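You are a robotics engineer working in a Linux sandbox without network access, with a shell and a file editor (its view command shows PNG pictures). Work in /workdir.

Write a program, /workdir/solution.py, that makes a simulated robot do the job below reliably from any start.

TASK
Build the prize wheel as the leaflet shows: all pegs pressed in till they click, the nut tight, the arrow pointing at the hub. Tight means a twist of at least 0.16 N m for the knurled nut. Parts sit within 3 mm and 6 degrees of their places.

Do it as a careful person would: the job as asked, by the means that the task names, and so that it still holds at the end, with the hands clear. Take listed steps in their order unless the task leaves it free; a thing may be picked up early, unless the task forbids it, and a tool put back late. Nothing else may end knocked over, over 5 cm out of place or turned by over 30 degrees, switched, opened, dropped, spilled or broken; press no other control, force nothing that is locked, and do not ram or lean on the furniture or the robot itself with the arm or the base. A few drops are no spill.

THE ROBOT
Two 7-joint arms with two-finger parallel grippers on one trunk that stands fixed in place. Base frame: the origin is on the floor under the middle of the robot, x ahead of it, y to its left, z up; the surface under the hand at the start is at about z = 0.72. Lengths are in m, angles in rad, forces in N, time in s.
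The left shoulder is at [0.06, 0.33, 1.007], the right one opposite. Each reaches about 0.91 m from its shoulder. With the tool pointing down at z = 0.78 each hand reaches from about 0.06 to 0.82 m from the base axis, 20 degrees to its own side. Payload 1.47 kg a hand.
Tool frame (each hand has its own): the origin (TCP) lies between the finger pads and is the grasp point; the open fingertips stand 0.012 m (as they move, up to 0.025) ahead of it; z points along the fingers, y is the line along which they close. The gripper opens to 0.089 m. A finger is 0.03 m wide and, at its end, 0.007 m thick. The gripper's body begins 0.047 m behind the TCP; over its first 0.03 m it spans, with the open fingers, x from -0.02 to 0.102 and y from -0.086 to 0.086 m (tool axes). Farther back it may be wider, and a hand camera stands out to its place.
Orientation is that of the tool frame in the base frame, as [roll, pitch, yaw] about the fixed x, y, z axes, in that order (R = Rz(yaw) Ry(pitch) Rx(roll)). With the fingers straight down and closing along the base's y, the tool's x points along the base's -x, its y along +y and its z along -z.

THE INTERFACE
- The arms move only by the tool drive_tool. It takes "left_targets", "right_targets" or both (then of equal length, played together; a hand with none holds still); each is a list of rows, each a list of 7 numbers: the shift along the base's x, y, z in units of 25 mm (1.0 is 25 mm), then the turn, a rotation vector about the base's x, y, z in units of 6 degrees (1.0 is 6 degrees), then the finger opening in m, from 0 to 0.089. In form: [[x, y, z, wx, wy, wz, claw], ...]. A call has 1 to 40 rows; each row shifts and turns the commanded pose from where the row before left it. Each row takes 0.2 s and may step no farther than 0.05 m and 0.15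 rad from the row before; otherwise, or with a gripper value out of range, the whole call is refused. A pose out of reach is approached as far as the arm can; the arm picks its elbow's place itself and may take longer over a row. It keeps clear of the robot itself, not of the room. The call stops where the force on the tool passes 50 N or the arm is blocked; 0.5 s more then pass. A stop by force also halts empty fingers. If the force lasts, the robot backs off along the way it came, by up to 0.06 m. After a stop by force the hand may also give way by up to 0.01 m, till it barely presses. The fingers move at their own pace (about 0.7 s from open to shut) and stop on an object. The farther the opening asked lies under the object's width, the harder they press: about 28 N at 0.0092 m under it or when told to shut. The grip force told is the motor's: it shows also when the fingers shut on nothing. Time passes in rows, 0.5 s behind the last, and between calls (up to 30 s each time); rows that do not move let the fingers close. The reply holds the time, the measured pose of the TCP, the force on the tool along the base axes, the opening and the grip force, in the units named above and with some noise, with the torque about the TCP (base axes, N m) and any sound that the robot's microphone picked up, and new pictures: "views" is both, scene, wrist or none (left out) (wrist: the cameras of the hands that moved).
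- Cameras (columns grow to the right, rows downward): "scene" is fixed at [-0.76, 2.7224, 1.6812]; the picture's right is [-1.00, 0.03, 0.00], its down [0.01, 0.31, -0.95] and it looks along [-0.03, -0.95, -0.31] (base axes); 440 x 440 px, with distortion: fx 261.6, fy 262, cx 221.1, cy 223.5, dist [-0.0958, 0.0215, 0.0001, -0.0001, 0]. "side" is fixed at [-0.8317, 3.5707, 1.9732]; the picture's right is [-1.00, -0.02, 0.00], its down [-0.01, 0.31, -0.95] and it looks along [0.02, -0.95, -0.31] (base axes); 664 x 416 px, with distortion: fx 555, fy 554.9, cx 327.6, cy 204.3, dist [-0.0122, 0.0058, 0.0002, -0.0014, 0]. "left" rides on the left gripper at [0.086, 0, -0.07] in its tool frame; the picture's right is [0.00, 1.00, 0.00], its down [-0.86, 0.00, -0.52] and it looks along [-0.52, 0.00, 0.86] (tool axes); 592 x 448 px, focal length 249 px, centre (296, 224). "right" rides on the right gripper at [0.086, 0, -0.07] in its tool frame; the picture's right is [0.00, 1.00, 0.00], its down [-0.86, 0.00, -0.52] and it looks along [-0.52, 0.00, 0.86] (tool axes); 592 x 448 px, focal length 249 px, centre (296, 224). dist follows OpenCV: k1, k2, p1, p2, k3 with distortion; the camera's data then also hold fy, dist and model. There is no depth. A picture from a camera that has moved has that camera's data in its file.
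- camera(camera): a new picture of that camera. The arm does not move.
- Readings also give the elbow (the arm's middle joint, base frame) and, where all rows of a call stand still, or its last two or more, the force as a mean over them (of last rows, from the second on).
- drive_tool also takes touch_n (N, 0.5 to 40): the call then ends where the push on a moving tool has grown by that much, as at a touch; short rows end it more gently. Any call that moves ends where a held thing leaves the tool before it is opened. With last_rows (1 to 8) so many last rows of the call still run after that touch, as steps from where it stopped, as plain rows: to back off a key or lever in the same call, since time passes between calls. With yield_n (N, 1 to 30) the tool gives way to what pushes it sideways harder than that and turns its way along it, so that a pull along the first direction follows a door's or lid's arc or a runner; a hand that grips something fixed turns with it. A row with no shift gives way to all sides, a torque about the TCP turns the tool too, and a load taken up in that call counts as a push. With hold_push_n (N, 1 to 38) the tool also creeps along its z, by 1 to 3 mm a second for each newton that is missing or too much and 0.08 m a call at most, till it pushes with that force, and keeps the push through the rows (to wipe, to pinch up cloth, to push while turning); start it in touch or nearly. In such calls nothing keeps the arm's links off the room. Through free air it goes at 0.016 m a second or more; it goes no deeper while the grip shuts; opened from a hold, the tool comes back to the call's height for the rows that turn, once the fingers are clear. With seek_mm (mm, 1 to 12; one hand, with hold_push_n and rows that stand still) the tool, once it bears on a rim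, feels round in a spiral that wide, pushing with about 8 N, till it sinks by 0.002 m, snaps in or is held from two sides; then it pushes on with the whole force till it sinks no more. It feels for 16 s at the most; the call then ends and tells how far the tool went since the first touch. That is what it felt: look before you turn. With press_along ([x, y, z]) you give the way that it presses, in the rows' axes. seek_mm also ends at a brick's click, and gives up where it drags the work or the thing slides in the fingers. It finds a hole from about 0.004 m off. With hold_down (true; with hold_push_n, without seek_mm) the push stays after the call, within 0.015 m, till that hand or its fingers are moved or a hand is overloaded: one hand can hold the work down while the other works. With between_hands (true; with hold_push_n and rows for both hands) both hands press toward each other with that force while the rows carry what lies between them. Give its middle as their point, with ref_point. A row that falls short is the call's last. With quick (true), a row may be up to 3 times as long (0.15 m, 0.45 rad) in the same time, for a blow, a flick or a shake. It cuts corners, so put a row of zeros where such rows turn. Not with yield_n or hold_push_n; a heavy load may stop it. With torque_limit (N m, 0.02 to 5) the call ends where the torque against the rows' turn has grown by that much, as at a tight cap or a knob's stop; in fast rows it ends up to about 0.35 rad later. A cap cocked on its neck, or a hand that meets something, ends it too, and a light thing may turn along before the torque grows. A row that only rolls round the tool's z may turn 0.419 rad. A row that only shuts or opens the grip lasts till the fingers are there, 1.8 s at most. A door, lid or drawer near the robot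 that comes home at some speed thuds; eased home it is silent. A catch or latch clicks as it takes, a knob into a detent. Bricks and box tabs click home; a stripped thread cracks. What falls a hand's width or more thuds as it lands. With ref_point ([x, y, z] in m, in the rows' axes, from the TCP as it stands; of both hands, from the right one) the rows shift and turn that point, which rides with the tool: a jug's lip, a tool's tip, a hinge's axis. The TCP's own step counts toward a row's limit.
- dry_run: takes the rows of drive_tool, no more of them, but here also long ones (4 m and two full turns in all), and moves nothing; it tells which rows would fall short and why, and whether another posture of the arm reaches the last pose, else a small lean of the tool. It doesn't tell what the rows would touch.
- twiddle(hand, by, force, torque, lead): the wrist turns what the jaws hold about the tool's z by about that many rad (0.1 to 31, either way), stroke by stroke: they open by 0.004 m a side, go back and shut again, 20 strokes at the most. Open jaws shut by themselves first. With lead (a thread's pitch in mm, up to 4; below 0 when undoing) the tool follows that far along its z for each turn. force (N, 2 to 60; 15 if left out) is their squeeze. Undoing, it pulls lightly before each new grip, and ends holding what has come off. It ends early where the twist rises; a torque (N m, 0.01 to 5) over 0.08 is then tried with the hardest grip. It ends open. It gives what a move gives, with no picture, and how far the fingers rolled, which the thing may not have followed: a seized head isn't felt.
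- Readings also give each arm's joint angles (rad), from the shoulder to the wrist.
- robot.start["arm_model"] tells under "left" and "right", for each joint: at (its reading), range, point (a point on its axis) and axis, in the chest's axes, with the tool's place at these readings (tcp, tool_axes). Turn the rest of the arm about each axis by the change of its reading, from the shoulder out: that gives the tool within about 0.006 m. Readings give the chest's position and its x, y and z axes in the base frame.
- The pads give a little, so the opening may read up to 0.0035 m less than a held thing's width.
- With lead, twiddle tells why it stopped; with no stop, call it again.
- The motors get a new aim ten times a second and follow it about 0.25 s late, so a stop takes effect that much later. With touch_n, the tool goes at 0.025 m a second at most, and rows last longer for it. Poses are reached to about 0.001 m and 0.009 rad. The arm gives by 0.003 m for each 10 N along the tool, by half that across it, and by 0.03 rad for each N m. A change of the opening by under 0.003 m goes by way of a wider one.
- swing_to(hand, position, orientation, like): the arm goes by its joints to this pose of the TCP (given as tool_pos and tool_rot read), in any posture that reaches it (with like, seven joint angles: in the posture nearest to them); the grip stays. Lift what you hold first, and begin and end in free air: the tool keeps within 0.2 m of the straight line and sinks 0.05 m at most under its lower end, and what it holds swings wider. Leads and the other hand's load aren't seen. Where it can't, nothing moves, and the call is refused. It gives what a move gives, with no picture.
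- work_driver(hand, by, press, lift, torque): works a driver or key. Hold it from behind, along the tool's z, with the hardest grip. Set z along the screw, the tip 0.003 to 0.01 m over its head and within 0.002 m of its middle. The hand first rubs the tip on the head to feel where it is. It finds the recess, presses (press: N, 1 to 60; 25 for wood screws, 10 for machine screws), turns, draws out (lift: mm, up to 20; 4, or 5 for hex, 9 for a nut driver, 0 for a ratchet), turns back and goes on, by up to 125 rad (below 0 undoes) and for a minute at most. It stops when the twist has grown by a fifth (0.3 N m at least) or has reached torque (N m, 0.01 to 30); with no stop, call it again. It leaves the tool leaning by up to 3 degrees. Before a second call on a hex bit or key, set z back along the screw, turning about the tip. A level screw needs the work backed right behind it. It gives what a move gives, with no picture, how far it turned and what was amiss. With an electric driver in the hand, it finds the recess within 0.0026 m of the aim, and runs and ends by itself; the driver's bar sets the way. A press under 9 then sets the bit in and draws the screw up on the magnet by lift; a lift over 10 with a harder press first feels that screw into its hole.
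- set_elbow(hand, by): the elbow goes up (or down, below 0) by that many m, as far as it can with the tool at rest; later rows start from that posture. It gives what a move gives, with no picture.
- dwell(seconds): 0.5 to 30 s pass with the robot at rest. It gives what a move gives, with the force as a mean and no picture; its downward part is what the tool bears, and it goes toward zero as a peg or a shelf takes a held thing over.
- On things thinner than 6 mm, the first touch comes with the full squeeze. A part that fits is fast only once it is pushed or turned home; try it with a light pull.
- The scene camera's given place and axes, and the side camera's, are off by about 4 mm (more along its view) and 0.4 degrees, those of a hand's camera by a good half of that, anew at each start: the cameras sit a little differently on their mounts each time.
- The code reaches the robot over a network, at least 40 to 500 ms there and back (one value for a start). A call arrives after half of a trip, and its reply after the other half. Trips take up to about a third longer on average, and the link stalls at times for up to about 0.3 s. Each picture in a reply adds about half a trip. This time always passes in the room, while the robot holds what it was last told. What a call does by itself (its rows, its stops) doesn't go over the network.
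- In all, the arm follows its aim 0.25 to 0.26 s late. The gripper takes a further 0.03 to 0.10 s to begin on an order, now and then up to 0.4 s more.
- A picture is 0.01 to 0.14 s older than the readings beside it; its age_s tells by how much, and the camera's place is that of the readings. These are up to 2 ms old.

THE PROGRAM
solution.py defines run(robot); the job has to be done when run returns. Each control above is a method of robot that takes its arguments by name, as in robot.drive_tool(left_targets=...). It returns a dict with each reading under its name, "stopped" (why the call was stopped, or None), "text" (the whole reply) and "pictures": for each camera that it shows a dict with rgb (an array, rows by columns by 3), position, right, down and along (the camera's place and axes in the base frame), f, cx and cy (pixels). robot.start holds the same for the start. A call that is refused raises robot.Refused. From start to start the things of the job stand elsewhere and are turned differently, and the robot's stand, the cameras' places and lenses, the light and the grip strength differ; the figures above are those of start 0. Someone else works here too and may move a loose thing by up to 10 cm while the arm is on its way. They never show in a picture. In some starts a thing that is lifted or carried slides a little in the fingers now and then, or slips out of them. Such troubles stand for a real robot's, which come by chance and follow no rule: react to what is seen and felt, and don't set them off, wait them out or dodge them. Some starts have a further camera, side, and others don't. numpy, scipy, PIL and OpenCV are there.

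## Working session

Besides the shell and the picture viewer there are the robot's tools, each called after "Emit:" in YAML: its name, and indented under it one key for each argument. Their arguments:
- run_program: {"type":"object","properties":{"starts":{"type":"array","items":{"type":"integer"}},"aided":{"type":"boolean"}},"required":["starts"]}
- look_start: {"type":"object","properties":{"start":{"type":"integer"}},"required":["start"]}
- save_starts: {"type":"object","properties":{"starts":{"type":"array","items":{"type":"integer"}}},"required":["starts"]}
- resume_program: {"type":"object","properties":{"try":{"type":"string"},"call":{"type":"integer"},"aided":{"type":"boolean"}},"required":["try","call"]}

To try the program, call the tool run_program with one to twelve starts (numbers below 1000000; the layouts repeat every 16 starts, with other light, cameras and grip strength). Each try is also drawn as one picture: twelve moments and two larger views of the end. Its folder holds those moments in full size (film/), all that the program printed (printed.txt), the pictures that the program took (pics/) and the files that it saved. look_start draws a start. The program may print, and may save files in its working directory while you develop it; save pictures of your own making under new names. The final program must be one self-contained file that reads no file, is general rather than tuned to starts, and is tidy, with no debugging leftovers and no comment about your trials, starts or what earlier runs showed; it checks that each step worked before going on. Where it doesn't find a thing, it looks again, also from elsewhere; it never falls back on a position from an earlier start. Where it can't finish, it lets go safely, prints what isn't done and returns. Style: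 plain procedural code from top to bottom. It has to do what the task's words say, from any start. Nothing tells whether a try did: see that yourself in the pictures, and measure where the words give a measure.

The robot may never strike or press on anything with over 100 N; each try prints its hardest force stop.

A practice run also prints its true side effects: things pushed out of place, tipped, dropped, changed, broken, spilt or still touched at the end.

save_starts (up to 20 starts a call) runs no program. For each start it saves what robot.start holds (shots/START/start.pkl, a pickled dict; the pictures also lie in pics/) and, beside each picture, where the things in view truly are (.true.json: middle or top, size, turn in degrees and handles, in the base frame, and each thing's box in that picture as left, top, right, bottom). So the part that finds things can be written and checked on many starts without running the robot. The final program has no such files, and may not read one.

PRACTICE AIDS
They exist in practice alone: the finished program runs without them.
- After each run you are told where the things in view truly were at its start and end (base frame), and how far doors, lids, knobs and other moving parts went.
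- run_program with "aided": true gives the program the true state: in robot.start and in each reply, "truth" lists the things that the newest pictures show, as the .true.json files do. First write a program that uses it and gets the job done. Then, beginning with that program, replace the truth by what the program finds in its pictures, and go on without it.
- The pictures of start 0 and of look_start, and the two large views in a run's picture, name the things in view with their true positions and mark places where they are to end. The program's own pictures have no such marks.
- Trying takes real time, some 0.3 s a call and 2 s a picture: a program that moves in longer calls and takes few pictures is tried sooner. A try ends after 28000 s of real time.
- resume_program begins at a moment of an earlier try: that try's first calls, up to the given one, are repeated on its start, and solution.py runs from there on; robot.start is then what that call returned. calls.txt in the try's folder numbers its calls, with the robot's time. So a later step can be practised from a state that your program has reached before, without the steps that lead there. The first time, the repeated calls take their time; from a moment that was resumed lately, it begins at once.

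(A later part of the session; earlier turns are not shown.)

```bash
cd /workdir && cat src/d_plan.py
```

```text
# ---------------------------------------------------------------- choosing hand and grasp

SHOULDERS = {hand: np.array([0.06, 0.33 * SIDE[hand], 1.007]) for hand in HANDS}
UPPER_ARM, FOREARM, ELBOW_SET, WRIST_SET, WRIST_TO_TCP = 0.2976, 0.3512, 0.2225, 0.076, 0.247
FINGER_ROOMS = (0.006, 0.0025)
COST_OF_A_MOVE = 4.0
NO_WAY = 1000.0


def grasps_on(centre, basis, width, half_a, half_b, contact, lows, pitches):
    """Grasps across two opposite sides. In the plane of the pads, b is the part's upright and a the way the tool leans.

    The fingertips are set so that they keep off a floor under b, and off one under a as well where they have to.
    """
    touched = grid(np.arange(-contact, contact + 0.5), np.arange(-half_b, half_b + 0.1, 0.5))
    grasps = []
    for pitch in pitches:
        sin, cos = np.sin(np.radians(pitch)), np.cos(np.radians(pitch))
        for a in {round(1.7 - half_a + 15 * cos, 1)} | ({0.0} if pitch <= 30 else set()):
            for low in lows:
                b = low + 15 * sin
                offsets = touched - (a, b)
                held = touched[(np.abs(offsets @ (cos, -sin)) < 14.5) & (np.abs(offsets @ (sin, cos) - 20) < 18.5)]
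                span = length(np.ptp(held, axis=0)) if len(held) else 0
                if span >= 4.5 and (pitch >= 20 or a == 0):
                    for flip in (0, 180):
                        tip = frame(np.array([a, 0, b]) / 1000, about("y", pitch) @ FINGERS_DOWN @ about("z", flip))
                        pose = frame(np.array(centre) / 1000, basis) @ tip @ frame(-UP * fingertip(width / 1000))
                        grasps.append((pose, width / 1000, (6 / min(span, 16)) ** 2 + 0.3 * (a / 10) ** 2))
    return grasps


def grasp_table(grasps):
    poses, widths, costs = zip(*grasps)
    return dict(poses=np.array(poses), widths=np.array(widths), costs=np.array(costs))


SLIGHT, STEEP = (0, 4, 8, 12, 16, 20), (25, 30, 35, 40, 45, 50, 60, 75, 90)
GRASPS = {
    "peg": grasp_table(grasps_on((0, 0, 20), np.eye(3), 12.4, 6.2, 11, 0, (-17, -14, -10, -6, 0), SLIGHT + STEEP)),
    "bush": grasp_table(grasps_on((0, 0, 0), np.eye(3), 27, 4, 6, 0, (-15, -10, -3.7, -1.5), SLIGHT + STEEP)),
    "nut": grasp_table(grasps_on((0, 0, 0), np.eye(3), 29.4, 4, 7, 0, (-15, -10, -4.5, -2), SLIGHT + STEEP)),
    "wheel": grasp_table(grasps_on((0, 0, 22), about("z", 7.5), 35, 18, 10, 0, (-8,), SLIGHT[:4])),
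    "post": grasp_table(grasps_on((0, 0, 40), np.eye(3), 18, 9, 22, 9, (-15, -4, 6), SLIGHT + STEEP)),
    "arrow": grasp_table(
        grasps_on((0, 0, 7), np.eye(3), 22, 11, 7, 11, (-5, -2), SLIGHT + STEEP[:6])
        + grasps_on((0, 0, 7), about("z", 180), 22, 11, 7, 11, (-5, -2), SLIGHT[1:])
        + grasps_on((0, 0, 7), about("x", 180), 22, 11, 7, 11, (-5,), (0,) + STEEP[2:6])
        + grasps_on((0, 0, 7), about("x", 90), 14, 11, 11, 11, (-8,), (0,) + STEEP[2:6])
        + grasps_on((0, 0, 7), about("x", -90), 14, 11, 11, 11, (-8,), (0,) + STEEP[2:6])),
}
ROUND = np.array([frame(rotation=about("z", angle)) for angle in range(0, 360, 15)])
EITHER_FACE = np.vstack([ROUND, ROUND @ frame(rotation=about("x", 180))])
SYMMETRIES = {"peg": ROUND, "bush": EITHER_FACE, "nut": EITHER_FACE, "wheel": ROUND, "post": ROUND[::6],
              "arrow": ROUND[:1]}
MOST_LEAN = {"peg": 17, "bush": 21, "nut": 1.5, "wheel": 9, "post": 17, "arrow": 17}


def skin(solids, spacing):
    """Points all over these bodies' surfaces, about so far apart."""
    points = []
    for body in solids:
        corners = body["corners"]
        for triangle in corners[ConvexHull(corners).simplices]:
            count = int(length(triangle - np.roll(triangle, 1, 0)).max() / spacing * 2) + 1
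            shares = grid(*[np.linspace(0, 1, count + 1)] * 2)
            shares = shares[shares.sum(1) < 1.001]
            points.append(np.c_[shares, 1 - shares.sum(1)] @ triangle)
    points = np.vstack([body["corners"] for body in solids] + points)
    return points[np.unique((points / spacing).round(), axis=0, return_index=True)[1]]


@cache
def pinches(kind):
    """Every way, on a grid, to pinch the part across one of its axes, however little of it the pads get."""
    points, grasps = skin(SHAPES[kind]["solids"], 0.0015), []
    for basis in [np.eye(3), about("x", 90)] + [about("z", 90)] * (kind == "arrow"):
        for rotation in [basis @ about("y", pitch) @ FINGERS_DOWN for pitch in range(0, 360, 15)]:
            local, middle = points @ rotation, SHAPES[kind]["middle"] @ rotation
            low, high = local.min(0), local.max(0)
            depths = np.arange(high[2] - 0.0017, low[2] + 0.003, -0.0025)
            for x, z in grid(np.arange(low[0] - 0.011, high[0] + 0.012, 0.004), depths[depths < low[2] + 0.045]):
                beyond = np.maximum(np.abs(local[:, 0] - x) - 0.015, local[:, 2] - z)
                covered, held = local[beyond < 0.0005, 1], local[(beyond < -0.002) & (local[:, 2] > z - 0.035), 1]
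                if len(held) > 8 and np.ptp(covered) - np.ptp(held) < 0.0007:
                    width = round(np.ptp(held), 3)
                    touching = min((held < held.min() + 0.0005).sum(), (held > held.max() - 0.0005).sum())
                    tool = frame(rotation @ (x, (held.min() + held.max()) / 2, z - fingertip(width)), rotation)
                    cost = 10 / np.sqrt(touching) + 40 * np.hypot(x - middle[0], z - 0.008 - middle[2])
                    grasps += [(tool @ flip, width, cost) for flip in ROUND[::12]]
    return grasp_table(grasps)


@cache
def gripper_points(width, room=FINGER_ROOMS[0]):
    """Points on the fingers, from shut on this width to open by this room a side, and on the rest of the hand."""
    half, tip, far = width * 500, fingertip(width) * 1000, (width / 2 + room) * 1000
    fingers = np.array([(x, side * y, tip - back) for x in np.linspace(-15, 15, 5) for side in (1, -1)
                        for back in (0, 6, 13, 20, 30, 40) for y in (half + 0.5, far + 7 + back / 4)]) / 1000
    rest = finger_solids(width + 2 * room)[1::2] + [
        box(55, 102, -45, 45, -120, -47), box(-40, 60, -55, 55, -150, -85), lathe([(50, -150), (50, -290)], count=8)]
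    return fingers, skin(rest, 0.022)


def leaflet_zone():
    """The room kept free for the leaflet that stands behind the board."""
    zone = shape([solid(rect(180, 450, -340, 340, -12), rect(268, 450, -340, 340, 265))], spacing=100)
    return dict(kind="leaflet", shape=zone, pose=job["board"]["pose"])


def widened(heights, reach):
    return cv2.dilate(heights, cv2.getStructuringElement(cv2.MORPH_ELLIPSE, (2 * reach + 1,) * 2))


def obstacle_maps(without):
    """The height map without this part, with everything widened by 1, 3, 6 and 12 mm."""
    maps = [height_map([item for item in everything() if item is not without] + [leaflet_zone()])]
    for reach in (1, 2, 3, 6):
        maps.append(widened(maps[-1], reach))
    return maps[1:]


def clearance(tools, points, heights):
    """For each tool pose, how far these points of the tool stay above the heights."""
    least = []
    for batch in np.array_split(tools.astype(np.float32), len(tools) // 1000 + 1):
        world = points.astype(np.float32) @ batch[:, :3, :3].transpose(0, 2, 1) + batch[:, None, :3, 3]
        least.append((world[..., 2] - heights[cells(world)]).min(1))
    return np.concatenate(least)


def crowding(tools, width, maps):
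    """A cost for how near the hand comes to other things."""
    fingers, rest = gripper_points(width, job["room"])
    cost = np.full(len(tools), NO_WAY)
    clear = np.flatnonzero(clearance(tools, fingers, maps[0]) > 0.0012)
    clear = clear[clearance(tools[clear], rest, maps[3]) > 0.003]
    cost[clear] = 3.0
    for heights, level in ((maps[1], 0.8), (maps[2], 0.2), (maps[3], 0.0)):
        clear = clear[clearance(tools[clear], fingers, heights) > 0.0012]
        cost[clear] = level
    return cost


def dot(a, b):
    return (a * b).sum(-1)


def unit(vectors):
    return vectors / length(vectors)[..., None].clip(1e-9)


def strain(hand, tools):
    """A cost for how near the arm, elbow up, is to the end of its reach or of its wrist's range."""
    place, across, along = tools[..., :3, 3] - SHOULDERS[hand], tools[..., :3, 0], tools[..., :3, 2]
    offset = outward = unit(place * (1, 1, 0))
    for _ in range(4):
        wrist = place - WRIST_TO_TCP * along - WRIST_SET * offset
        span, level = length(wrist), unit(wrist * (1, 1, 0))
        bend = np.arccos(((FOREARM ** 2 + span ** 2 - UPPER_ARM ** 2) / (2 * FOREARM * span)).clip(-1, 1))
        slope = (np.arcsin(wrist[..., 2] / span) - bend - ELBOW_SET)[..., None]
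        forearm = level * np.cos(slope) + UP * np.sin(slope)
        offset = unit(forearm - along * dot(forearm, along)[..., None])
    under = level * np.sin(slope) - UP * np.cos(slope)
    twist = np.degrees(np.abs(np.arctan2(dot(along, np.cross(UP, level)), dot(along, under))))
    flex = np.degrees(np.arccos(dot(forearm, along).clip(-1, 1)))
    roll = np.degrees(np.arccos(dot(offset, across).clip(-1, 1)))
    upright = across - (along - UP) * (across[..., 2] / (along[..., 2] - 1).clip(max=-1e-6))[..., None]
    roll = np.maximum(roll, np.degrees(np.arccos(dot(outward, upright).clip(-1, 1))))
    lifted = length(wrist + 0.06 * UP)
    cost = 3 * ramp(span, 0.615, 0.64) ** 2 + 0.5 * ramp(roll, 100, 150) + ramp(flex, 35, 20) + ramp(twist, 60, 95)
    in_reach = (span > 0.24) & (span < 0.64) & (lifted < 0.646)
    in_range = (roll < 150) & (flex > 20) & (flex < 140) & (twist < 95)
    return np.where(in_reach & in_range, cost, NO_WAY)


def grasp_costs(kind, poses, grasps, maps, most_lean=None):
    """The cost of having the part at each pose, by pose, hand, symmetry and grasp. Fitting a part allows less lean."""
    tools = np.asarray(poses)[:, None, None] @ SYMMETRIES[kind][:, None] @ grasps["poses"]
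    lean = np.degrees(np.arccos(-tools[..., 2, 2].clip(-1, 1)))
    askew = np.degrees(np.arcsin(np.abs(tools[..., 2, 1]).clip(0, 1)))
    cost = (lean / (10 if most_lean else 45)) ** 2 + (askew / 10) ** 2 + grasps["costs"] / 2
    worth = np.nonzero((lean <= (most_lean or 61)) & (askew < (30 if kind in ("arrow", "post") else 9)))
    costs = np.full((len(tools), 2) + tools.shape[1:3], NO_WAY)
    tools, widths = tools[worth], grasps["widths"][worth[2]]
    strains, crowded = np.array([strain(hand, tools) for hand in HANDS]), np.full(len(tools), NO_WAY)
    for width in set(widths):
        chosen = (widths == width) & (strains.min(0) < NO_WAY)
        crowded[chosen] = crowding(tools[chosen], width, maps)
    for k in range(2):
        costs[worth[0], k, worth[1], worth[2]] = cost[worth] + strains[k] + crowded
    return costs


def best_turn(kind, costs):
    """Costs by pose, hand and grasp. Only the wheel shows how it is turned, so each turn of it counts as a grasp."""
    return costs.reshape(len(costs), 2, -1) if kind == "wheel" else costs.min(2)


def costs_at(kind, poses, maps):
    batches = [grasp_costs(kind, poses[n:n + 20], GRASPS[kind], maps) for n in range(0, len(poses), 20)]
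    return np.concatenate([best_turn(kind, costs) for costs in batches])


def free_spots(maps, radius):
    """Spots on the board, well apart, with nothing within this radius."""
    board, spots = job["board"]["pose"], []
    around = np.vstack([ring(r, 0, count=int(300 * r) + 1) for r in np.arange(0, radius, 0.012)])
    local = grid(np.arange(-0.135, 0.1, 0.01), np.arange(-0.34, 0.35, 0.01), [0])
    for spot in carry(board, local[np.argsort(length(local - (-0.17, 0, 0)))]):
        flat = np.abs(maps[2][cells(spot + around)] - board[2, 3]).max() < 0.001
        if flat and all(length(spot - other) > 0.07 for other in spots):
            spots.append(spot)
    return spots[:10]


def resting_places(kind, maps):
    """Where the part can be set down on its way: its pose when let go, its pose then, and how deep it goes in."""
    board, places = job["board"]["pose"], []
    headings = range(0, 360, 30)
    rotations = {"peg": attitudes((90,), headings), "wheel": attitudes((0,), headings[::2]),
                 "post": attitudes((0,), headings[:3]) + attitudes((90,), headings),
                 "arrow": attitudes((0, -90), headings)}.get(kind, [np.eye(3)] + attitudes((45,), headings))
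    corners, middle = SHAPES[kind]["corners"], SHAPES[kind]["middle"]
    for spot in free_spots(maps, SHAPES[kind]["radius"] + 0.004):
        for rotation in rotations:
            poses = [frame(spot - turned @ middle * (1, 1, 0) - UP * (corners @ turned[2]).min(), turned)
                     for turned in (rotation, np.eye(3) if kind in ("bush", "nut") else rotation)]
            places.append((*poses, 0.0))
    for x, y in HOLDERS if kind == "peg" else ():
        pose = board @ frame((x / 1000, y / 1000, 0))
        if maps[2][cells(pose[:3, 3])] < board[2, 3] + 0.009:
            places.append((pose, pose, 0.008))
    return places


def whims(item, size):
    """Random extra costs for a part that has given trouble, so that the next attempt differs."""
    return job["dice"].random(size) * min(job["troubles"].get(item["kind"], 0), 4) * 0.7


def hand_changes():
    return np.array([0.3 * (hand != job["hand"]) for hand in HANDS])


def plan_move(item, seat):
    """The next move of a loose part on the cheapest way to its seat, or None if there is no way."""
    kind, maps = item["kind"], obstacle_maps(item)
    picks = grasp_costs(kind, [item["pose"]], GRASPS[kind], maps)
    picks += whims(item, picks.shape[1:]) + hand_changes()[:, None, None]
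    first = best_turn(kind, picks)[0]
    final = best_turn(kind, grasp_costs(kind, [seat], GRASPS[kind], maps, MOST_LEAN[kind]))
    places, onward = [(seat, seat, None)], final
    if (first + final[0]).min() > COST_OF_A_MOVE + 1:
        places += resting_places(kind, maps)
    if len(places) > 1:
        down, up = [costs_at(kind, [place[k] for place in places[1:]], maps) for k in (0, 1)]
        for _ in range(3):
            rest = (up + onward.min(0)).min((1, 2)) + COST_OF_A_MOVE
            onward = np.concatenate([final, down + rest[:, None, None]])
    total = first + onward.min(0)
    if total.min() >= NO_WAY:
        return None
    side, index = np.unravel_index(total.argmin(), total.shape)
    hand, (goal, after, depth) = HANDS[side], places[onward[:, side, index].argmin()]
    if kind == "wheel":
        symmetry, index = divmod(index, len(GRASPS[kind]["widths"]))
    else:
        tools = item["pose"] @ SYMMETRIES[kind] @ GRASPS[kind]["poses"][index]
        symmetry = (picks[0, side, :, index] + turning(hand, tools)).argmin()
    grasp = SYMMETRIES[kind][symmetry] @ GRASPS[kind]["poses"][index]
    note("plan", kind, hand, "cost", total.min().round(2), "to", "seat" if depth is None else goal[:3, 3].round(3), round(tilt(goal)),
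         "lean", round(180 - tilt(item["pose"] @ grasp)), "pitch", round(180 - tilt(grasp)))
    return dict(hand=hand, grasp=grasp, width=GRASPS[kind]["widths"][index], goal=goal, after=after, depth=depth)


def plan_pinch(item):
    """Any pinch that gets a part out of an awkward place, with the fingers less far open if need be, or None."""
    kind, maps = item["kind"], obstacle_maps(item)
    for room in FINGER_ROOMS if kind != "wheel" else ():
        job["room"], grasps = room, pinches(kind)
        costs = grasp_costs(kind, [item["pose"]], grasps, maps)[0]
        costs += whims(item, costs.shape)
        side, symmetry, index = np.unravel_index(costs.argmin(), costs.shape)
        if costs.min() < NO_WAY:
            grasp = SYMMETRIES[kind][symmetry] @ grasps["poses"][index]
            note("pinch", kind, HANDS[side], costs.min().round(2), grasps["widths"][index], room, "lean", round(180 - tilt(item["pose"] @ grasp)))
            return dict(hand=HANDS[side], grasp=grasp, width=grasps["widths"][index], goal=None)
    return None


def turning(hand, tools):
    """A small cost for how far the hand has to turn to these poses."""
    now = lean_and_heading(hand, tool_pose(hand), True)[1]
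    return np.array([0.15 * abs(lean_and_heading(hand, tool)[1] - now) if tool[2, 2] < -0.3 else 0 for tool in tools])


def plan_placing(hand, goal, most_lean):
    """The goal, turned as suits the hand best where the held part's symmetry allows it, or None."""
    item = job["held"]
    grasps = grasp_table([(inverse(job["grip"]), job["width"], 0.0)])
    nearly = shifted(goal, 0.0012 * UP)
    costs = grasp_costs(item["kind"], [nearly], grasps, obstacle_maps(item), most_lean)[0, HANDS.index(hand), :, 0]
    goals = goal @ SYMMETRIES[item["kind"]]
    costs = costs + turning(hand, goals @ grasps["poses"][0])
    best = 0 if item["kind"] == "wheel" else costs.argmin()
    return goals[best] if costs[best] < NO_WAY else None


def pair_peg_and_hole(holes, due):
    """The loose peg and the hole among those due that are best done next, with an eye on all that follow."""
    pegs, seats = [item for item in parts_of("peg") if not item["fitted"]], [peg_seat(hole) for hole in holes]
    finals = grasp_costs("peg", seats, GRASPS["peg"], obstacle_maps(None), MOST_LEAN["peg"]).min(2)
    usable = finals.min((0, 1)) < NO_WAY
    grasps = {key: values[usable] for key, values in GRASPS["peg"].items()}
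    finals = finals[..., usable] + hand_changes()[:, None]
    firsts = [grasp_costs("peg", [peg["pose"]], grasps, obstacle_maps(peg)).min(2) for peg in pegs]
    costs = np.array([(first + finals).min((1, 2), initial=NO_WAY) for first in firsts])
    is_due = np.isin(holes, due)
    costs = np.minimum(costs, 20 + 5 * is_due) + whims(pegs[0], costs.shape) - 100 * is_due
    peg, hole = min(zip(*linear_sum_assignment(costs)), key=lambda pair: costs[pair])
    return pegs[peg], holes[hole]
```

```bash
cd /workdir && cat src/e_move.py
```

```text
# ---------------------------------------------------------------- moving the arms

class Setback(Exception):
    """A step didn't work; the table is looked over again and the step tried anew."""


def ask(control, **arguments):
    job["reply"] = getattr(job["robot"], control)(**arguments)
    return job["reply"]


def reading(hand, name):
    return np.float64(job["reply"][f"{hand}_{name}"])


def tool_pose(hand):
    return frame(reading(hand, "tool_pos"), Rotation.from_euler("xyz", reading(hand, "tool_rot")).as_matrix())


def facing_down(heading):
    return turn(UP * heading) @ FINGERS_DOWN


def bearing(hand, pose):
    return np.arctan2(pose[1, 3] - SHOULDERS[hand][1], pose[0, 3] - SHOULDERS[hand][0])


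def lean_and_heading(hand, pose, as_it_stands=False):
    """The tool's lean off the vertical, and its turn about it, counted on the side that the wrist can get to."""
    lean = np.cross(-UP, pose[:3, 2]) / np.sinc(1 - tilt(pose) / 180)
    across = turn(-lean) @ pose[:3, 0]
    middle = bearing(hand, pose) + (SIDE[hand] * reading(hand, "joint angles")[6] if as_it_stands else 0)
    return lean, middle + wrap(np.arctan2(across[1], across[0]) - middle)


def drive(hand, steps, **options):
    """Plays these steps, each a shift in m and a turn in rad, at the hand's present opening."""
    rows = [[*map(float, np.r_[step[:3] / 0.025, step[3:] / np.radians(6)]), float(job["gap"][hand])] for step in steps]
    for first in range(0, len(rows), 40):
        reply = ask("drive_tool", **{f"{hand}_targets": rows[first:first + 40]}, views="none", **options)
        job["clicked"] |= any(word in reply["text"] for word in ("snap", "click"))
        if job["held"]:
            job["held"]["pose"] = tool_pose(hand) @ job["grip"]
            check_hold(hand)
        if reply["stopped"]:
            return reply["stopped"]
    return None


def check_hold(hand):
    """Raises a setback if the fingers aren't on the held part any more."""
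    if reading(hand, "finger_gap") < job["width"] - 0.005:
        lose(job["held"])
        raise Setback("the fingers are empty")


def lose(item):
    job["lost_at"] = middle_of(item)
    job["parts"] = [other for other in job["parts"] if other is not item]
    if item is job["held"]:
        job["held"] = None


def set_gap(hand, gap):
    job["gap"][hand] = float(np.clip(gap, 0, WIDE_OPEN))
    drive(hand, [np.zeros(6)])


def step_to(hand, goal, stride=0.02, **options):
    """A short straight move from where the tool is."""
    change = difference(tool_pose(hand), goal)
    count = int(max(length(change[:3]) / stride, length(change[3:]) / 0.1)) + 1
    return drive(hand, [change / count] * count, **options)


def true_up(hand, goal, within):
    """Corrects the tool's pose until it is within this distance of the goal, and tells whether it is about there."""
    for share in (1, 0.7, 0.5):
        change = difference(tool_pose(hand), goal)
        if length(change[:3]) < within and length(change[3:]) < 0.015:
            break
        step_to(hand, nudged(tool_pose(hand), share * change, tool_pose(hand)[:3, 3]))
    change = difference(tool_pose(hand), goal)
    return length(change[:3]) < within + 0.002 and length(change[3:]) < 0.04


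def lower(hand, distance, stride, touch=2.5):
    """Goes down by this distance, or up if it is below zero, and tells whether the hand met something on the way."""
    count = int(abs(distance) / stride) + 1
    return drive(hand, [np.r_[-UP * distance / count, 0, 0, 0]] * count, touch_n=touch)


def poses_between(hand, start, goal, stride, angle):
    (lean0, heading0), (lean1, heading1) = lean_and_heading(hand, start, True), lean_and_heading(hand, goal)
    if length(difference(start, goal)[3:]) < 0.3:
        heading1 = heading0 + wrap(heading1 - heading0)
    shift, lean, spin = goal[:3, 3] - start[:3, 3], lean1 - lean0, heading1 - heading0
    count = int(max(length(shift) / stride, (length(lean) + abs(spin)) / angle)) + 1
    return [frame(start[:3, 3] + share * shift, turn(lean0 + share * lean) @ facing_down(heading0 + share * spin))
            for share in np.linspace(0, 1, count + 1)]


def at_height(pose, height):
    return shifted(pose, UP * max(height - pose[2, 3], 0))


def swing(hand, goal):
    """Goes to the goal by the joints, ending with the elbow up."""
    side, angle = SIDE[hand], bearing(hand, goal)
    like = [-side * angle, 0.3, 0, 1.7, 0, 1.14, side * (lean_and_heading(hand, goal)[1] - angle)]
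    ask("swing_to", hand=hand, position=goal[:3, 3].tolist(), like=[float(joint) for joint in like],
        orientation=Rotation.from_matrix(goal[:3, :3]).as_euler("xyz").tolist())


def straighten_arm(hand):
    """Brings the arm back to its usual posture, high over the near side of the table."""
    now = tool_pose(hand)
    step_to(hand, at_height(now, 0.97), 0.04)
    angle = np.clip(bearing(hand, now), -0.4, 0.4)
    swing(hand, frame(SHOULDERS[hand] + turn(UP * angle) @ (0.52, 0, -0.04), facing_down(angle)))


def fly(hand, goal):
    """Up, across and down to the goal, clear of what is on the way and of any part that may have been put there."""
    start, item = tool_pose(hand), job["held"]
    points = np.vstack(gripper_points(round(max(job["gap"][hand], reading(hand, "finger_gap")), 2)))
    if item:
        load = np.vstack([item["shape"]["corners"], item["shape"]["points"][::4]])
        points = np.vstack([points, carry(job["grip"], load)])
    way = np.array(poses_between(hand, start, goal, 0.01, 0.08))
    heights = obstacle_maps(item)[3]
    if length(goal[:2, 3] - start[:2, 3]) > 0.05:
        heights = heights.clip(max([top_of(other) for other in loose_parts() if other is not item], default=0))
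    height = (way[:, 2, 3] - clearance(way, points, heights)).max() + 0.012
    stops = [start, at_height(start, height), at_height(goal, height), goal]
    stride, angle = (0.04, 0.14) if item else (0.07, 0.3)
    steps = []
    for a, b in zip(stops, stops[1:]):
        if np.abs(a - b).max() > 1e-4:
            upright = length(a[:2, 3] - b[:2, 3]) < 1e-6
            poses = poses_between(hand, a, b, 0.025 if upright else stride, angle)
            steps += [difference(p, q) for p, q in zip(poses, poses[1:])] + [np.zeros(6)]
    stopped = drive(hand, steps, **({} if item else {"quick": True}))
    if stopped:
        raise Setback(stopped)


def travel(hand, goal, within=0.003):
    """Takes the hand through free air to the goal, once the other hand is out of the way."""
    if job["hand"] != hand:
        other, job["hand"] = job["hand"], hand
        if other:
            park(other)
    if abs(reading(hand, "joint angles")[0] + SIDE[hand] * bearing(hand, tool_pose(hand))) > 1.3 and not job["held"]:
        straighten_arm(hand)
    fly(hand, goal)
    if length(difference(tool_pose(hand), goal)[:3]) > 0.02 or not true_up(hand, goal, within):
        straighten_arm(hand)
        fly(hand, goal)
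        if not true_up(hand, goal, within):
            raise Setback("the arm didn't get there")


def parking_place(hand):
    return frame((0.48, 0.56 * SIDE[hand], 0.95), about("z", 20 * SIDE[hand]) @ FINGERS_DOWN)


def park(hand):
    job["gap"][hand] = WIDE_OPEN
    fly(hand, parking_place(hand))


def look(hand):
    picture = job["robot"].camera(camera=hand)["pictures"][hand]
    view = make_view(picture, hand, tool_pose(hand), float(reading(hand, "finger_gap")))
    if job["held"]:
        job["held"]["pose"] = view["tool"] @ job["grip"]
    return view
```

```bash
cd /workdir && sed -n 1,370p src/f_job.py
```

```text
# ---------------------------------------------------------------- looking over the table

ROUGHLY_KNOWN = (0.02, 0.02, FIXED, FIXED, FIXED, 0.1)
CLOSELY_KNOWN = (0.002, 0.002, FIXED, FIXED, FIXED, 0.02)
ZONES = [("right", -0.03, -0.2), ("left", -0.03, 0.2), (None, -0.08, 0), ("right", -0.05, -0.42), ("left", -0.05, 0.42),
         ("right", 0.06, -0.25), ("left", 0.06, 0.25), ("right", -0.14, -0.15), ("left", -0.14, 0.15)]
# Round a zone's middle: the hand's heading and pitch, and how far out and up its camera stands.
VIEWPOINTS = ((130, -5, 0.17, 0.27), (45, 20, 0.08, 0.3), (-45, 20, 0.08, 0.3), (-130, -5, 0.17, 0.27))


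def locate_board():
    """Finds the base and the board under it roughly, in the first pictures or else from further places."""
    views = [make_view(job["reply"]["pictures"][hand], hand, tool_pose(hand), WIDE_OPEN) for hand in HANDS
             if hand in job["reply"].get("pictures", {})]
    pose = find_base(views) if views else None
    for hand in HANDS:
        step_to(hand, at_height(tool_pose(hand), 1.0), 0.04)
        swing(hand, at_height(parking_place(hand), 1.0))
    for hand, x, y in [(hand, x, y) for x in (0.5, 0.6) for y in (0.1, 0.3) for hand in HANDS]:
        if pose is None:
            swing(hand, frame((x, y * SIDE[hand], 1.08), about("z", -120 * SIDE[hand]) @ FINGERS_DOWN))
            views.append(look(hand))
            swing(hand, at_height(parking_place(hand), 1.0))
            pose = find_base(views)
    if pose is None:
        raise Setback("the base isn't to be seen")
    job.update(board=thing("board", pose), base=thing("base", pose), lost_at=pose[:3, 3])


def view_zone(hand, x, y):
    """Four pictures from all round of this spot of the board."""
    centre = carry(job["board"]["pose"], (x, y, 0))
    hand = hand or min(HANDS, key=lambda name: length(centre - SHOULDERS[name]) - 0.1 * (name == job["hand"]))
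    facing, heights, poses = np.degrees(bearing(hand, frame(centre))), obstacle_maps(None)[3], []
    hull, outward = np.vstack(gripper_points(0.08)), about("z", facing)[:, 0]
    for angle, pitch, out, up in VIEWPOINTS:
        heading = about("z", facing + angle)
        rotation = heading @ FINGERS_DOWN @ about("y", pitch)
        pose = frame(centre + heading @ (out, 0, up) - rotation @ LENS, rotation)
        choices = np.array([shifted(pose, outward * farther) for farther in (0, 0.04, -0.04, -0.08, -0.12)])
        usable = (strain(hand, choices) < NO_WAY) & (clearance(choices, hull, heights) > 0.02)
        poses += list(choices[usable][:1])
    if lean_and_heading(hand, tool_pose(hand), True)[1] < np.radians(facing):
        poses.reverse()
    views, job["gap"][hand] = [], WIDE_OPEN
    for pose in poses:
        travel(hand, pose, 0.015)
        views.append(look(hand))
    return views


def missing():
    return [kind for kind, count in PART_COUNT.items() if len(parts_of(kind)) < count]


def stands(item):
    return tilt(item["pose"]) < 0.1


def find_in_seat(kind, views):
    """A part of this kind that the views show in an empty seat or on its way into it, in a list."""
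    outcomes = []
    for hole in empty_holes() if kind == "peg" else [None]:
        seat = seat_of(kind, hole)
        near = views_on(seat[:3, 3], views)
        for rise in np.arange(-NUT_TRAVEL * (kind == "nut"), FITS[kind][0] - 0.002, 0.004):
            item = thing(kind, shifted(seat, UP * rise))
            if colour_match(item, near, everything())[0] > 0.5 and not overlaps(item, everything()):
                fit([item], [(0.0005, 0.0005, 0.003, FIXED, FIXED, 0.05)], near, (5, 4, 3, 2), everything())
                outcomes.append((likeness(item, near, everything()), item))
    note("in seat", kind, [round(score, 2) for score, _ in outcomes])
    return [item for score, item in sorted(outcomes, key=lambda outcome: outcome[0])[-1:] if score > 0.5]


def take_stock(views):
    """Follows the base, forgets the loose parts that these views show to be gone, and finds the missing ones."""
    if not follow_base(views):
        pose = find_base(views)
        if pose is not None:
            place_base(pose)
            follow_base(views, ROUGHLY_KNOWN, (16, 12, 8, 5, 3, 2))
    for item in loose_parts():
        near = views_on(middle_of(item), views)
        if near and colour_match(item, near, everything())[1] > 1.2:
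            fit([item], [ON_ITS_FACE if stands(item) else ANY_WAY], near, (4, 3, 2), everything())
            level_roll(item)
            if likeness(item, near, everything()) < 0.5:
                lose(item)
    for kind in missing():
        if kind == next_step() != "wheel":
            job["parts"] += find_in_seat(kind, views)
        if kind in missing():
            job["parts"] += find_parts(kind, PART_COUNT[kind] - len(parts_of(kind)), views, everything())


def survey(views, zones):
    """Looks at one zone after the other until no part is missing."""
    for zone in zones:
        if views and not missing():
            break
        views = views + view_zone(*zone)
        take_stock(views)
    job["just_surveyed"] = True
    note("stock", missing(), [(item["kind"], middle_of(item).round(4).tolist(), round(tilt(item["pose"])))
                              for item in job["parts"] if not item["fitted"]])


def first_survey():
    """Finds the board, the base and the parts, and with them how each hand's camera really sits."""
    views, large = view_zone(*ZONES[0]) + view_zone(*ZONES[1]), [job["board"], job["base"]]
    fit([], [], views, (30, 30, 24, 16, 16, 12, 8, 6, 4, 3), [], HANDS)
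    fit(large, [ROUGHLY_KNOWN] * 2, views, (16, 12, 12, 8), large)
    fit(large, [ROUGHLY_KNOWN] * 2, views, (6, 4, 3, 2, 2), large, HANDS)
    take_stock(views)
    standing = [item for item in job["parts"] if stands(item)]
    fit(large + standing, [CLOSELY_KNOWN] * 2 + [(0.002, 0.002, 0.001, FIXED, FIXED, 0.1)] * len(standing), views,
        (4, 3, 2, 2, 2), everything(), HANDS)
    ground = ground_map(large)
    for item in standing:
        settle(item, views_on(middle_of(item), views), everything(), ground)
    note("rig", [(item["pose"][:3, 3].round(4), round(edge_match(item, views, everything())[0], 2)) for item in large],
         {hand: (job["mount"][hand] * 1000).round(1) for hand in HANDS})
    survey(views, ZONES[2:])


def survey_again():
    """Looks round where something was last seen or lost, then farther off if need be."""
    x, y, _ = carry(inverse(job["board"]["pose"]), job["lost_at"])
    here = (None, np.clip(x, -0.12, 0.04), np.clip(y, -0.35, 0.35))
    survey([], [here] + sorted(ZONES, key=lambda zone: np.hypot(zone[1] - x, zone[2] - y)))


def place_base(pose):
    """Moves the base in the model, and with it all that is fitted."""
    change = pose @ inverse(job["base"]["pose"])
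    for item in [job["base"]] + fitted(*PART_COUNT):
        item["pose"] = change @ item["pose"]


def follow_wheel(wheel, views, slack, reaches):
    """Reads anew where the fitted wheel is and how far it has spun, and takes its pegs and the base along."""
    seen, others = dict(wheel), [item for item in everything() if item["kind"] not in ("wheel", "peg")]
    turn_wheel_to_pattern(seen, views, 60)
    fit([seen], [(*slack[:5], 0.1)], views, reaches, others)
    score, amount = edge_match(seen, views, others)
    note("wheel", round(score, 2), round(amount), seen["pose"][:3, 3].round(4), np.degrees(rotvec(seen["pose"][:3, :3])[2]).round(1))
    if score > 0.3 and amount > 170:
        place_base(shifted(job["base"]["pose"], seen["pose"][:3, 3] - wheel["pose"][:3, 3]))
        for item in fitted("peg") + [wheel]:
            item["pose"] = seen["pose"] @ inverse(wheel["pose"]) @ item["pose"]
    return score > 0.3 or amount < 170


def follow_base(views, slack=CLOSELY_KNOWN, reaches=(8, 5, 3, 2, 2)):
    """The base stands loose: reads anew where it is, and tells whether it is still about where it was."""
    for wheel in fitted("wheel"):
        if not follow_wheel(wheel, views, slack, reaches):
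            return False
        slack = (FIXED,) * 5 + (slack[5],)
    base, others = dict(job["base"]), [job["board"]] + job["parts"]
    fit([base], [slack], views, reaches, others)
    if not fitted("wheel"):
        rivals = [dict(base, pose=shifted(base["pose"], shift)) for shift in ring(0.0025, 0, count=4)]
        rivals.append(dict(job["base"]))
        for rival in rivals:
            fit([rival], [CLOSELY_KNOWN], views, (3, 2, 2), others)
        base = max([base] + rivals, key=lambda rival: edge_match(rival, views, others)[0])
    score, amount = edge_match(base, views, others)
    note("base", round(score, 2), round(amount), base["pose"][:3, 3].round(4), np.degrees(rotvec(base["pose"][:3, :3])[2]).round(1))
    if score > 0.3 and amount > 30:
        wheel_poses = [item["pose"] for item in fitted("wheel", "peg")]
        place_base(base["pose"])
        for item, pose in zip(fitted("wheel", "peg"), wheel_poses):
            item["pose"] = pose
    return score > 0.3 or amount < 40 or bool(fitted("wheel"))


# ---------------------------------------------------------------- picking and placing

# By kind: how far the part goes in from its first touch, how hard it is pushed, and how far short it may be let go.
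FITS = {"bush": (0.059, 0, 0.041), "wheel": (0.047, 0, 0.029), "nut": (0.0054, 3, 0.0025), "peg": (0.009, 22, 0.001),
        "post": (0.014, 10, 0.002), "arrow": (0.012, 10, 0.002)}
HOLDER_FIT = (0.008, 3, 0.005)
# By kind: the seat's x and z on the base in mm, and its heading.
SEATS = {"bush": (AXLE_X, 26, 0), "wheel": (AXLE_X, 32, -90), "nut": (AXLE_X, 80.6, 0), "post": (SOCKET_X, 20, 0)}
STIFFNESS = 2000.0
LEAFLET_HOLES = [(0, 1, 2, 3), (4, 5, 6, 7)]
NUT_PITCH, NUT_TRAVEL, NUT_TORQUE = 0.00125, 0.0076, 0.25


def empty_holes():
    return [hole for hole in range(8) if hole not in [peg["hole"] for peg in fitted("peg")]]


def peg_seat(hole):
    return parts_of("wheel")[0]["pose"] @ frame((HOLES[hole] - (0, 0, 9)) / 1000)


def seat_of(kind, hole=None):
    """Where the part belongs. The nut's is where it rests on the first turn of the thread."""
    if kind == "peg":
        return peg_seat(hole)
    if kind == "arrow":
        post = parts_of("post")[0]["pose"]
        toward = min(ROUND[::6], key=lambda quarter: (post @ quarter)[:3, 0] @ job["base"]["pose"][:3, 0])
        return post @ frame((0, 0, 0.062)) @ toward
    x, z, heading = SEATS[kind]
    return job["base"]["pose"] @ frame((x / 1000, 0, z / 1000), about("z", heading))


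def check_scene(item, view):
    """From just above a part: makes sure that it and the others in sight are where they were, and refines its pose."""
    before, scene = middle_of(item), everything()
    slack = (0.003, 0.003, FIXED, FIXED, FIXED, 0.1) if stands(item) else (0.002, 0.002, 0.0002, 0.02, 0.02, 0.1)
    fit([item], [slack], [view], (6, 4, 3, 2), scene)
    score = likeness(item, [view], scene)
    note("hover", item["kind"], round(score, 2), ((middle_of(item) - before) * 1000).round(2))
    job["lost_at"], fresh, job["just_surveyed"] = before, job["just_surveyed"], False
    if score < (0.25 if fresh else 0.4):
        lose(item)
        raise Setback(f"the {item['kind']} isn't where it was")
    for other in loose_parts():
        if not fresh and other is not item and length(middle_of(other) - before) < 0.2:
            colour, sight = colour_match(other, [view], scene)
            if sight > 0.7 and colour < 0.4 and edge_match(other, [view], scene)[0] < 0.2:
                note("gone", other["kind"], middle_of(other).round(3), round(colour, 2))
                lose(other)
                raise Setback(f"a {other['kind']} has been moved")


def pick(item, move):
    hand, width = move["hand"], move["width"]
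    grasp = item["pose"] @ move["grasp"]
    rise = top_of(item) - grasp[2, 3] + fingertip(width) + 0.025
    job["gap"][hand] = width + 2 * job["room"]
    travel(hand, shifted(grasp, UP * rise), 0.004)
    before = item["pose"]
    check_scene(item, look(hand))
    if item["kind"] not in ("post", "arrow", "wheel") and stands(item):
        item["pose"] = frame(item["pose"][:3, 3], before[:3, :3])
    grasp = item["pose"] @ move["grasp"]
    step_to(hand, shifted(grasp, UP * (rise - 0.018)))
    if step_to(hand, shifted(grasp, UP * 0.001), 0.004, touch_n=4):
        raise Setback(f"the fingers met something beside the {item['kind']}")
    true_up(hand, grasp, 0.0015)
    set_gap(hand, width - 0.012)
    grip = inverse(tool_pose(hand)) @ item["pose"]
    centre = carry(grip, carry(move["grasp"], UP * (fingertip(width) - 0.005)))
    job.update(held=item, grip=shifted(grip, (0, -centre[1], 0)), width=width)
    note("gripped", item["kind"], reading(hand, "finger_gap"), reading(hand, "finger_force"), (centre * 1000).round(1))
    check_hold(hand)
    if reading(hand, "finger_gap") > width + 0.004:
        let_go(hand, item)
        lose(item)
        raise Setback(f"the {item['kind']} sits askew in the fingers")


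def let_go(hand, item):
    """Opens the fingers a little and lifts them clear of the part."""
    job["held"] = None
    set_gap(hand, max(job["width"], reading(hand, "finger_gap")) + 2 * job["room"])
    now = tool_pose(hand)
    step_to(hand, at_height(now, top_of(item) + fingertip(job["width"]) + 0.03), 0.012)


def check_grip(view):
    """Reads from the picture how the part sits in the fingers now. Tells how far its end has shifted there."""
    item, tool = job["held"], view["tool"]
    before, best = item["pose"], None
    for slack, reaches in (((0.0004, 0.0004, 0.0003, 0.004, 0.01, 0.01), (4, 3, 2, 2)),
                           ((0.001, 0.0004, 0.004, 0.01, 0.15, 0.01), (16, 12, 8, 5, 3, 2, 2))):
        item["pose"] = before
        fit([item], [slack], [view], reaches, everything(), axes=tool[:3, :3])
        score = edge_match(item, [view], everything())[0]
        note("in hand", item["kind"], round(score, 2),
             (difference(inverse(tool) @ before, inverse(tool) @ item["pose"]) * ([1000] * 3 + [57.3] * 3)).round(2))
        if best is None or score > best[0] + 0.15:
            best = (score, item["pose"])
    item["pose"] = best[1]
    job["grip"] = inverse(tool) @ item["pose"]
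    return length(carry(item["pose"], item["shape"]["corners"]) - carry(before, item["shape"]["corners"])).max()


def sight_seat(kind, hole, view):
    """The part's seat as this close picture shows it. Wheel and post may lean in their play."""
    if not follow_base([view]):
        raise Setback("the base has been moved")
    if kind == "arrow":
        fit(fitted("post"), [(0.0004, 0.0004, FIXED, 0.02, 0.02, 0.03)], [view], (5, 4, 3, 2, 2), everything())
        return seat_of(kind)
    seat, owner = seat_of(kind, hole), fitted("wheel")[0] if kind == "peg" else job["base"]
    seen, others = dict(owner), [item for item in job["parts"] if item is not owner]
    if kind == "peg":
        fit([seen], [(0.001, 0.001, FIXED, 0.015, 0.015, 0.02)], [view], (4, 3, 2, 2), others)
    seen = excerpt(seen, seat[:3, 3], 0.025 if kind == "post" else 0.008)
    fit([seen], [(0.0004, 0.0004, FIXED, FIXED, FIXED, FIXED)], [view], (3, 2, 2), others)
    opening = seat[:3, 3] + FITS[kind][0] * UP
    shift = carry(seen["pose"] @ inverse(owner["pose"]), opening) - opening
    note("seat", seat[:3, 3].round(4), (shift * 1000).round(2))
    return shifted(seat, shift)


def line_up(hand, goal, within):
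    """Brings the held part's lower end this near to where the goal puts it, and gives the force at rest there.

    The arm ends every move a little off, each time differently, so it is set anew until it happens to stand well.
    """
    corners = carry(goal @ job["grip"], job["held"]["shape"]["corners"])
    end = carry(inverse(goal), corners[corners[:, 2] < corners[:, 2].min() + 0.002].mean(0))
    step_to(hand, shifted(goal, 0.003 * UP))
    for attempt in range(16):
        miss, change = carry(goal, end) - carry(tool_pose(hand), end), difference(tool_pose(hand), goal)
        note("miss", (miss * 1000).round(2), np.degrees(change[3:]).round(1))
        if length(miss[:2]) < within * (1 + attempt / 20) and abs(miss[2]) < 0.0009 and length(change[3:]) < 0.02:
            break
        step = 0.5 * np.r_[miss, change[3:]] + (attempt > 1) * job["dice"].normal(0, (0, 0, 0, 0.004, 0.004, 0))
        drive(hand, [step - np.r_[0.0015 * UP * (attempt == 0), 0, 0, 0]])
    drive(hand, [np.zeros(6)] * 3)
    return reading(hand, "wrist_force")


def height_over(hand, goal):
    return tool_pose(hand)[2, 3] - goal[2, 3]


def side_step(attempt):
    """None at first, then a small step to a new side each time, in case the aim is a little off."""
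    return turn(UP * 2.4 * attempt) @ (0.0006 * (attempt > 1), 0, 0)


def find_mouth(hand, goal, way_in, with_seek):
    """Sets the part into its seat's mouth in one short move, and tells how deep it went."""
    drive(hand, [np.r_[-UP * (height_over(hand, goal) - way_in + 0.006), 0, 0, 0]])
    note("plunge depth", round((way_in - height_over(hand, goal)) * 1000, 1), (difference(tool_pose(hand), goal)[:2] * 1000).round(1))
    if with_seek and way_in - height_over(hand, goal) < 0.003:
        drive(hand, [np.zeros(6)] * 3, hold_push_n=6, seek_mm=2.5, press_along=[0, 0, -1])
        note("seek depth", round((way_in - height_over(hand, goal)) * 1000, 1), (difference(tool_pose(hand), goal)[:2] * 1000).round(1))
    return way_in - height_over(hand, goal)


def slide_down(hand, goal, slack, rest):
    """Slides the part down the axle. If it catches on the axle's shoulder, it is pushed, or lifted and set anew."""
    for attempt in range(7):
        lower(hand, height_over(hand, goal) + 0.002, 0.002, 3)
        caught = height_over(hand, goal)
        note("slide", round(caught * 1000, 1))
        if caught < 0.003:
            break
        press_home(hand, shifted(goal, UP * max(caught, 0.004)), 7, 0, rest)
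        if height_over(hand, goal) > caught - 0.003:
            if caught < slack:
                break
            aside = difference(tool_pose(hand), goal)[:3] * (1, 1, 0) + side_step(attempt)
            drive(hand, [np.r_[0.007 * UP, 0, 0, 0], np.zeros(6), np.r_[aside, 0, 0, 0]])
    return height_over(hand, goal) < slack


def press_home(hand, goal, push, slack, rest):
    """Pushes the part down in small steps, giving way to the side. Tells whether it clicked or bears the push at home.

    Under load the arm strays away from its shoulder, so each loaded step leads a little toward it.
    """
    inward = unit((SHOULDERS[hand] - goal[:3, 3])[:2])
    for _ in range(25):
        change, force = difference(tool_pose(hand), goal), reading(hand, "wrist_force") - rest
        note("press", round(-change[2] * 1000, 1), (change[:2] * 1000).round(1), np.degrees(change[3:]).round(1), force.round(1))
        if job["clicked"] or force[2] > push or change[2] > 0.005:
            return job["clicked"] or (force[2] > push and -change[2] < slack)
```

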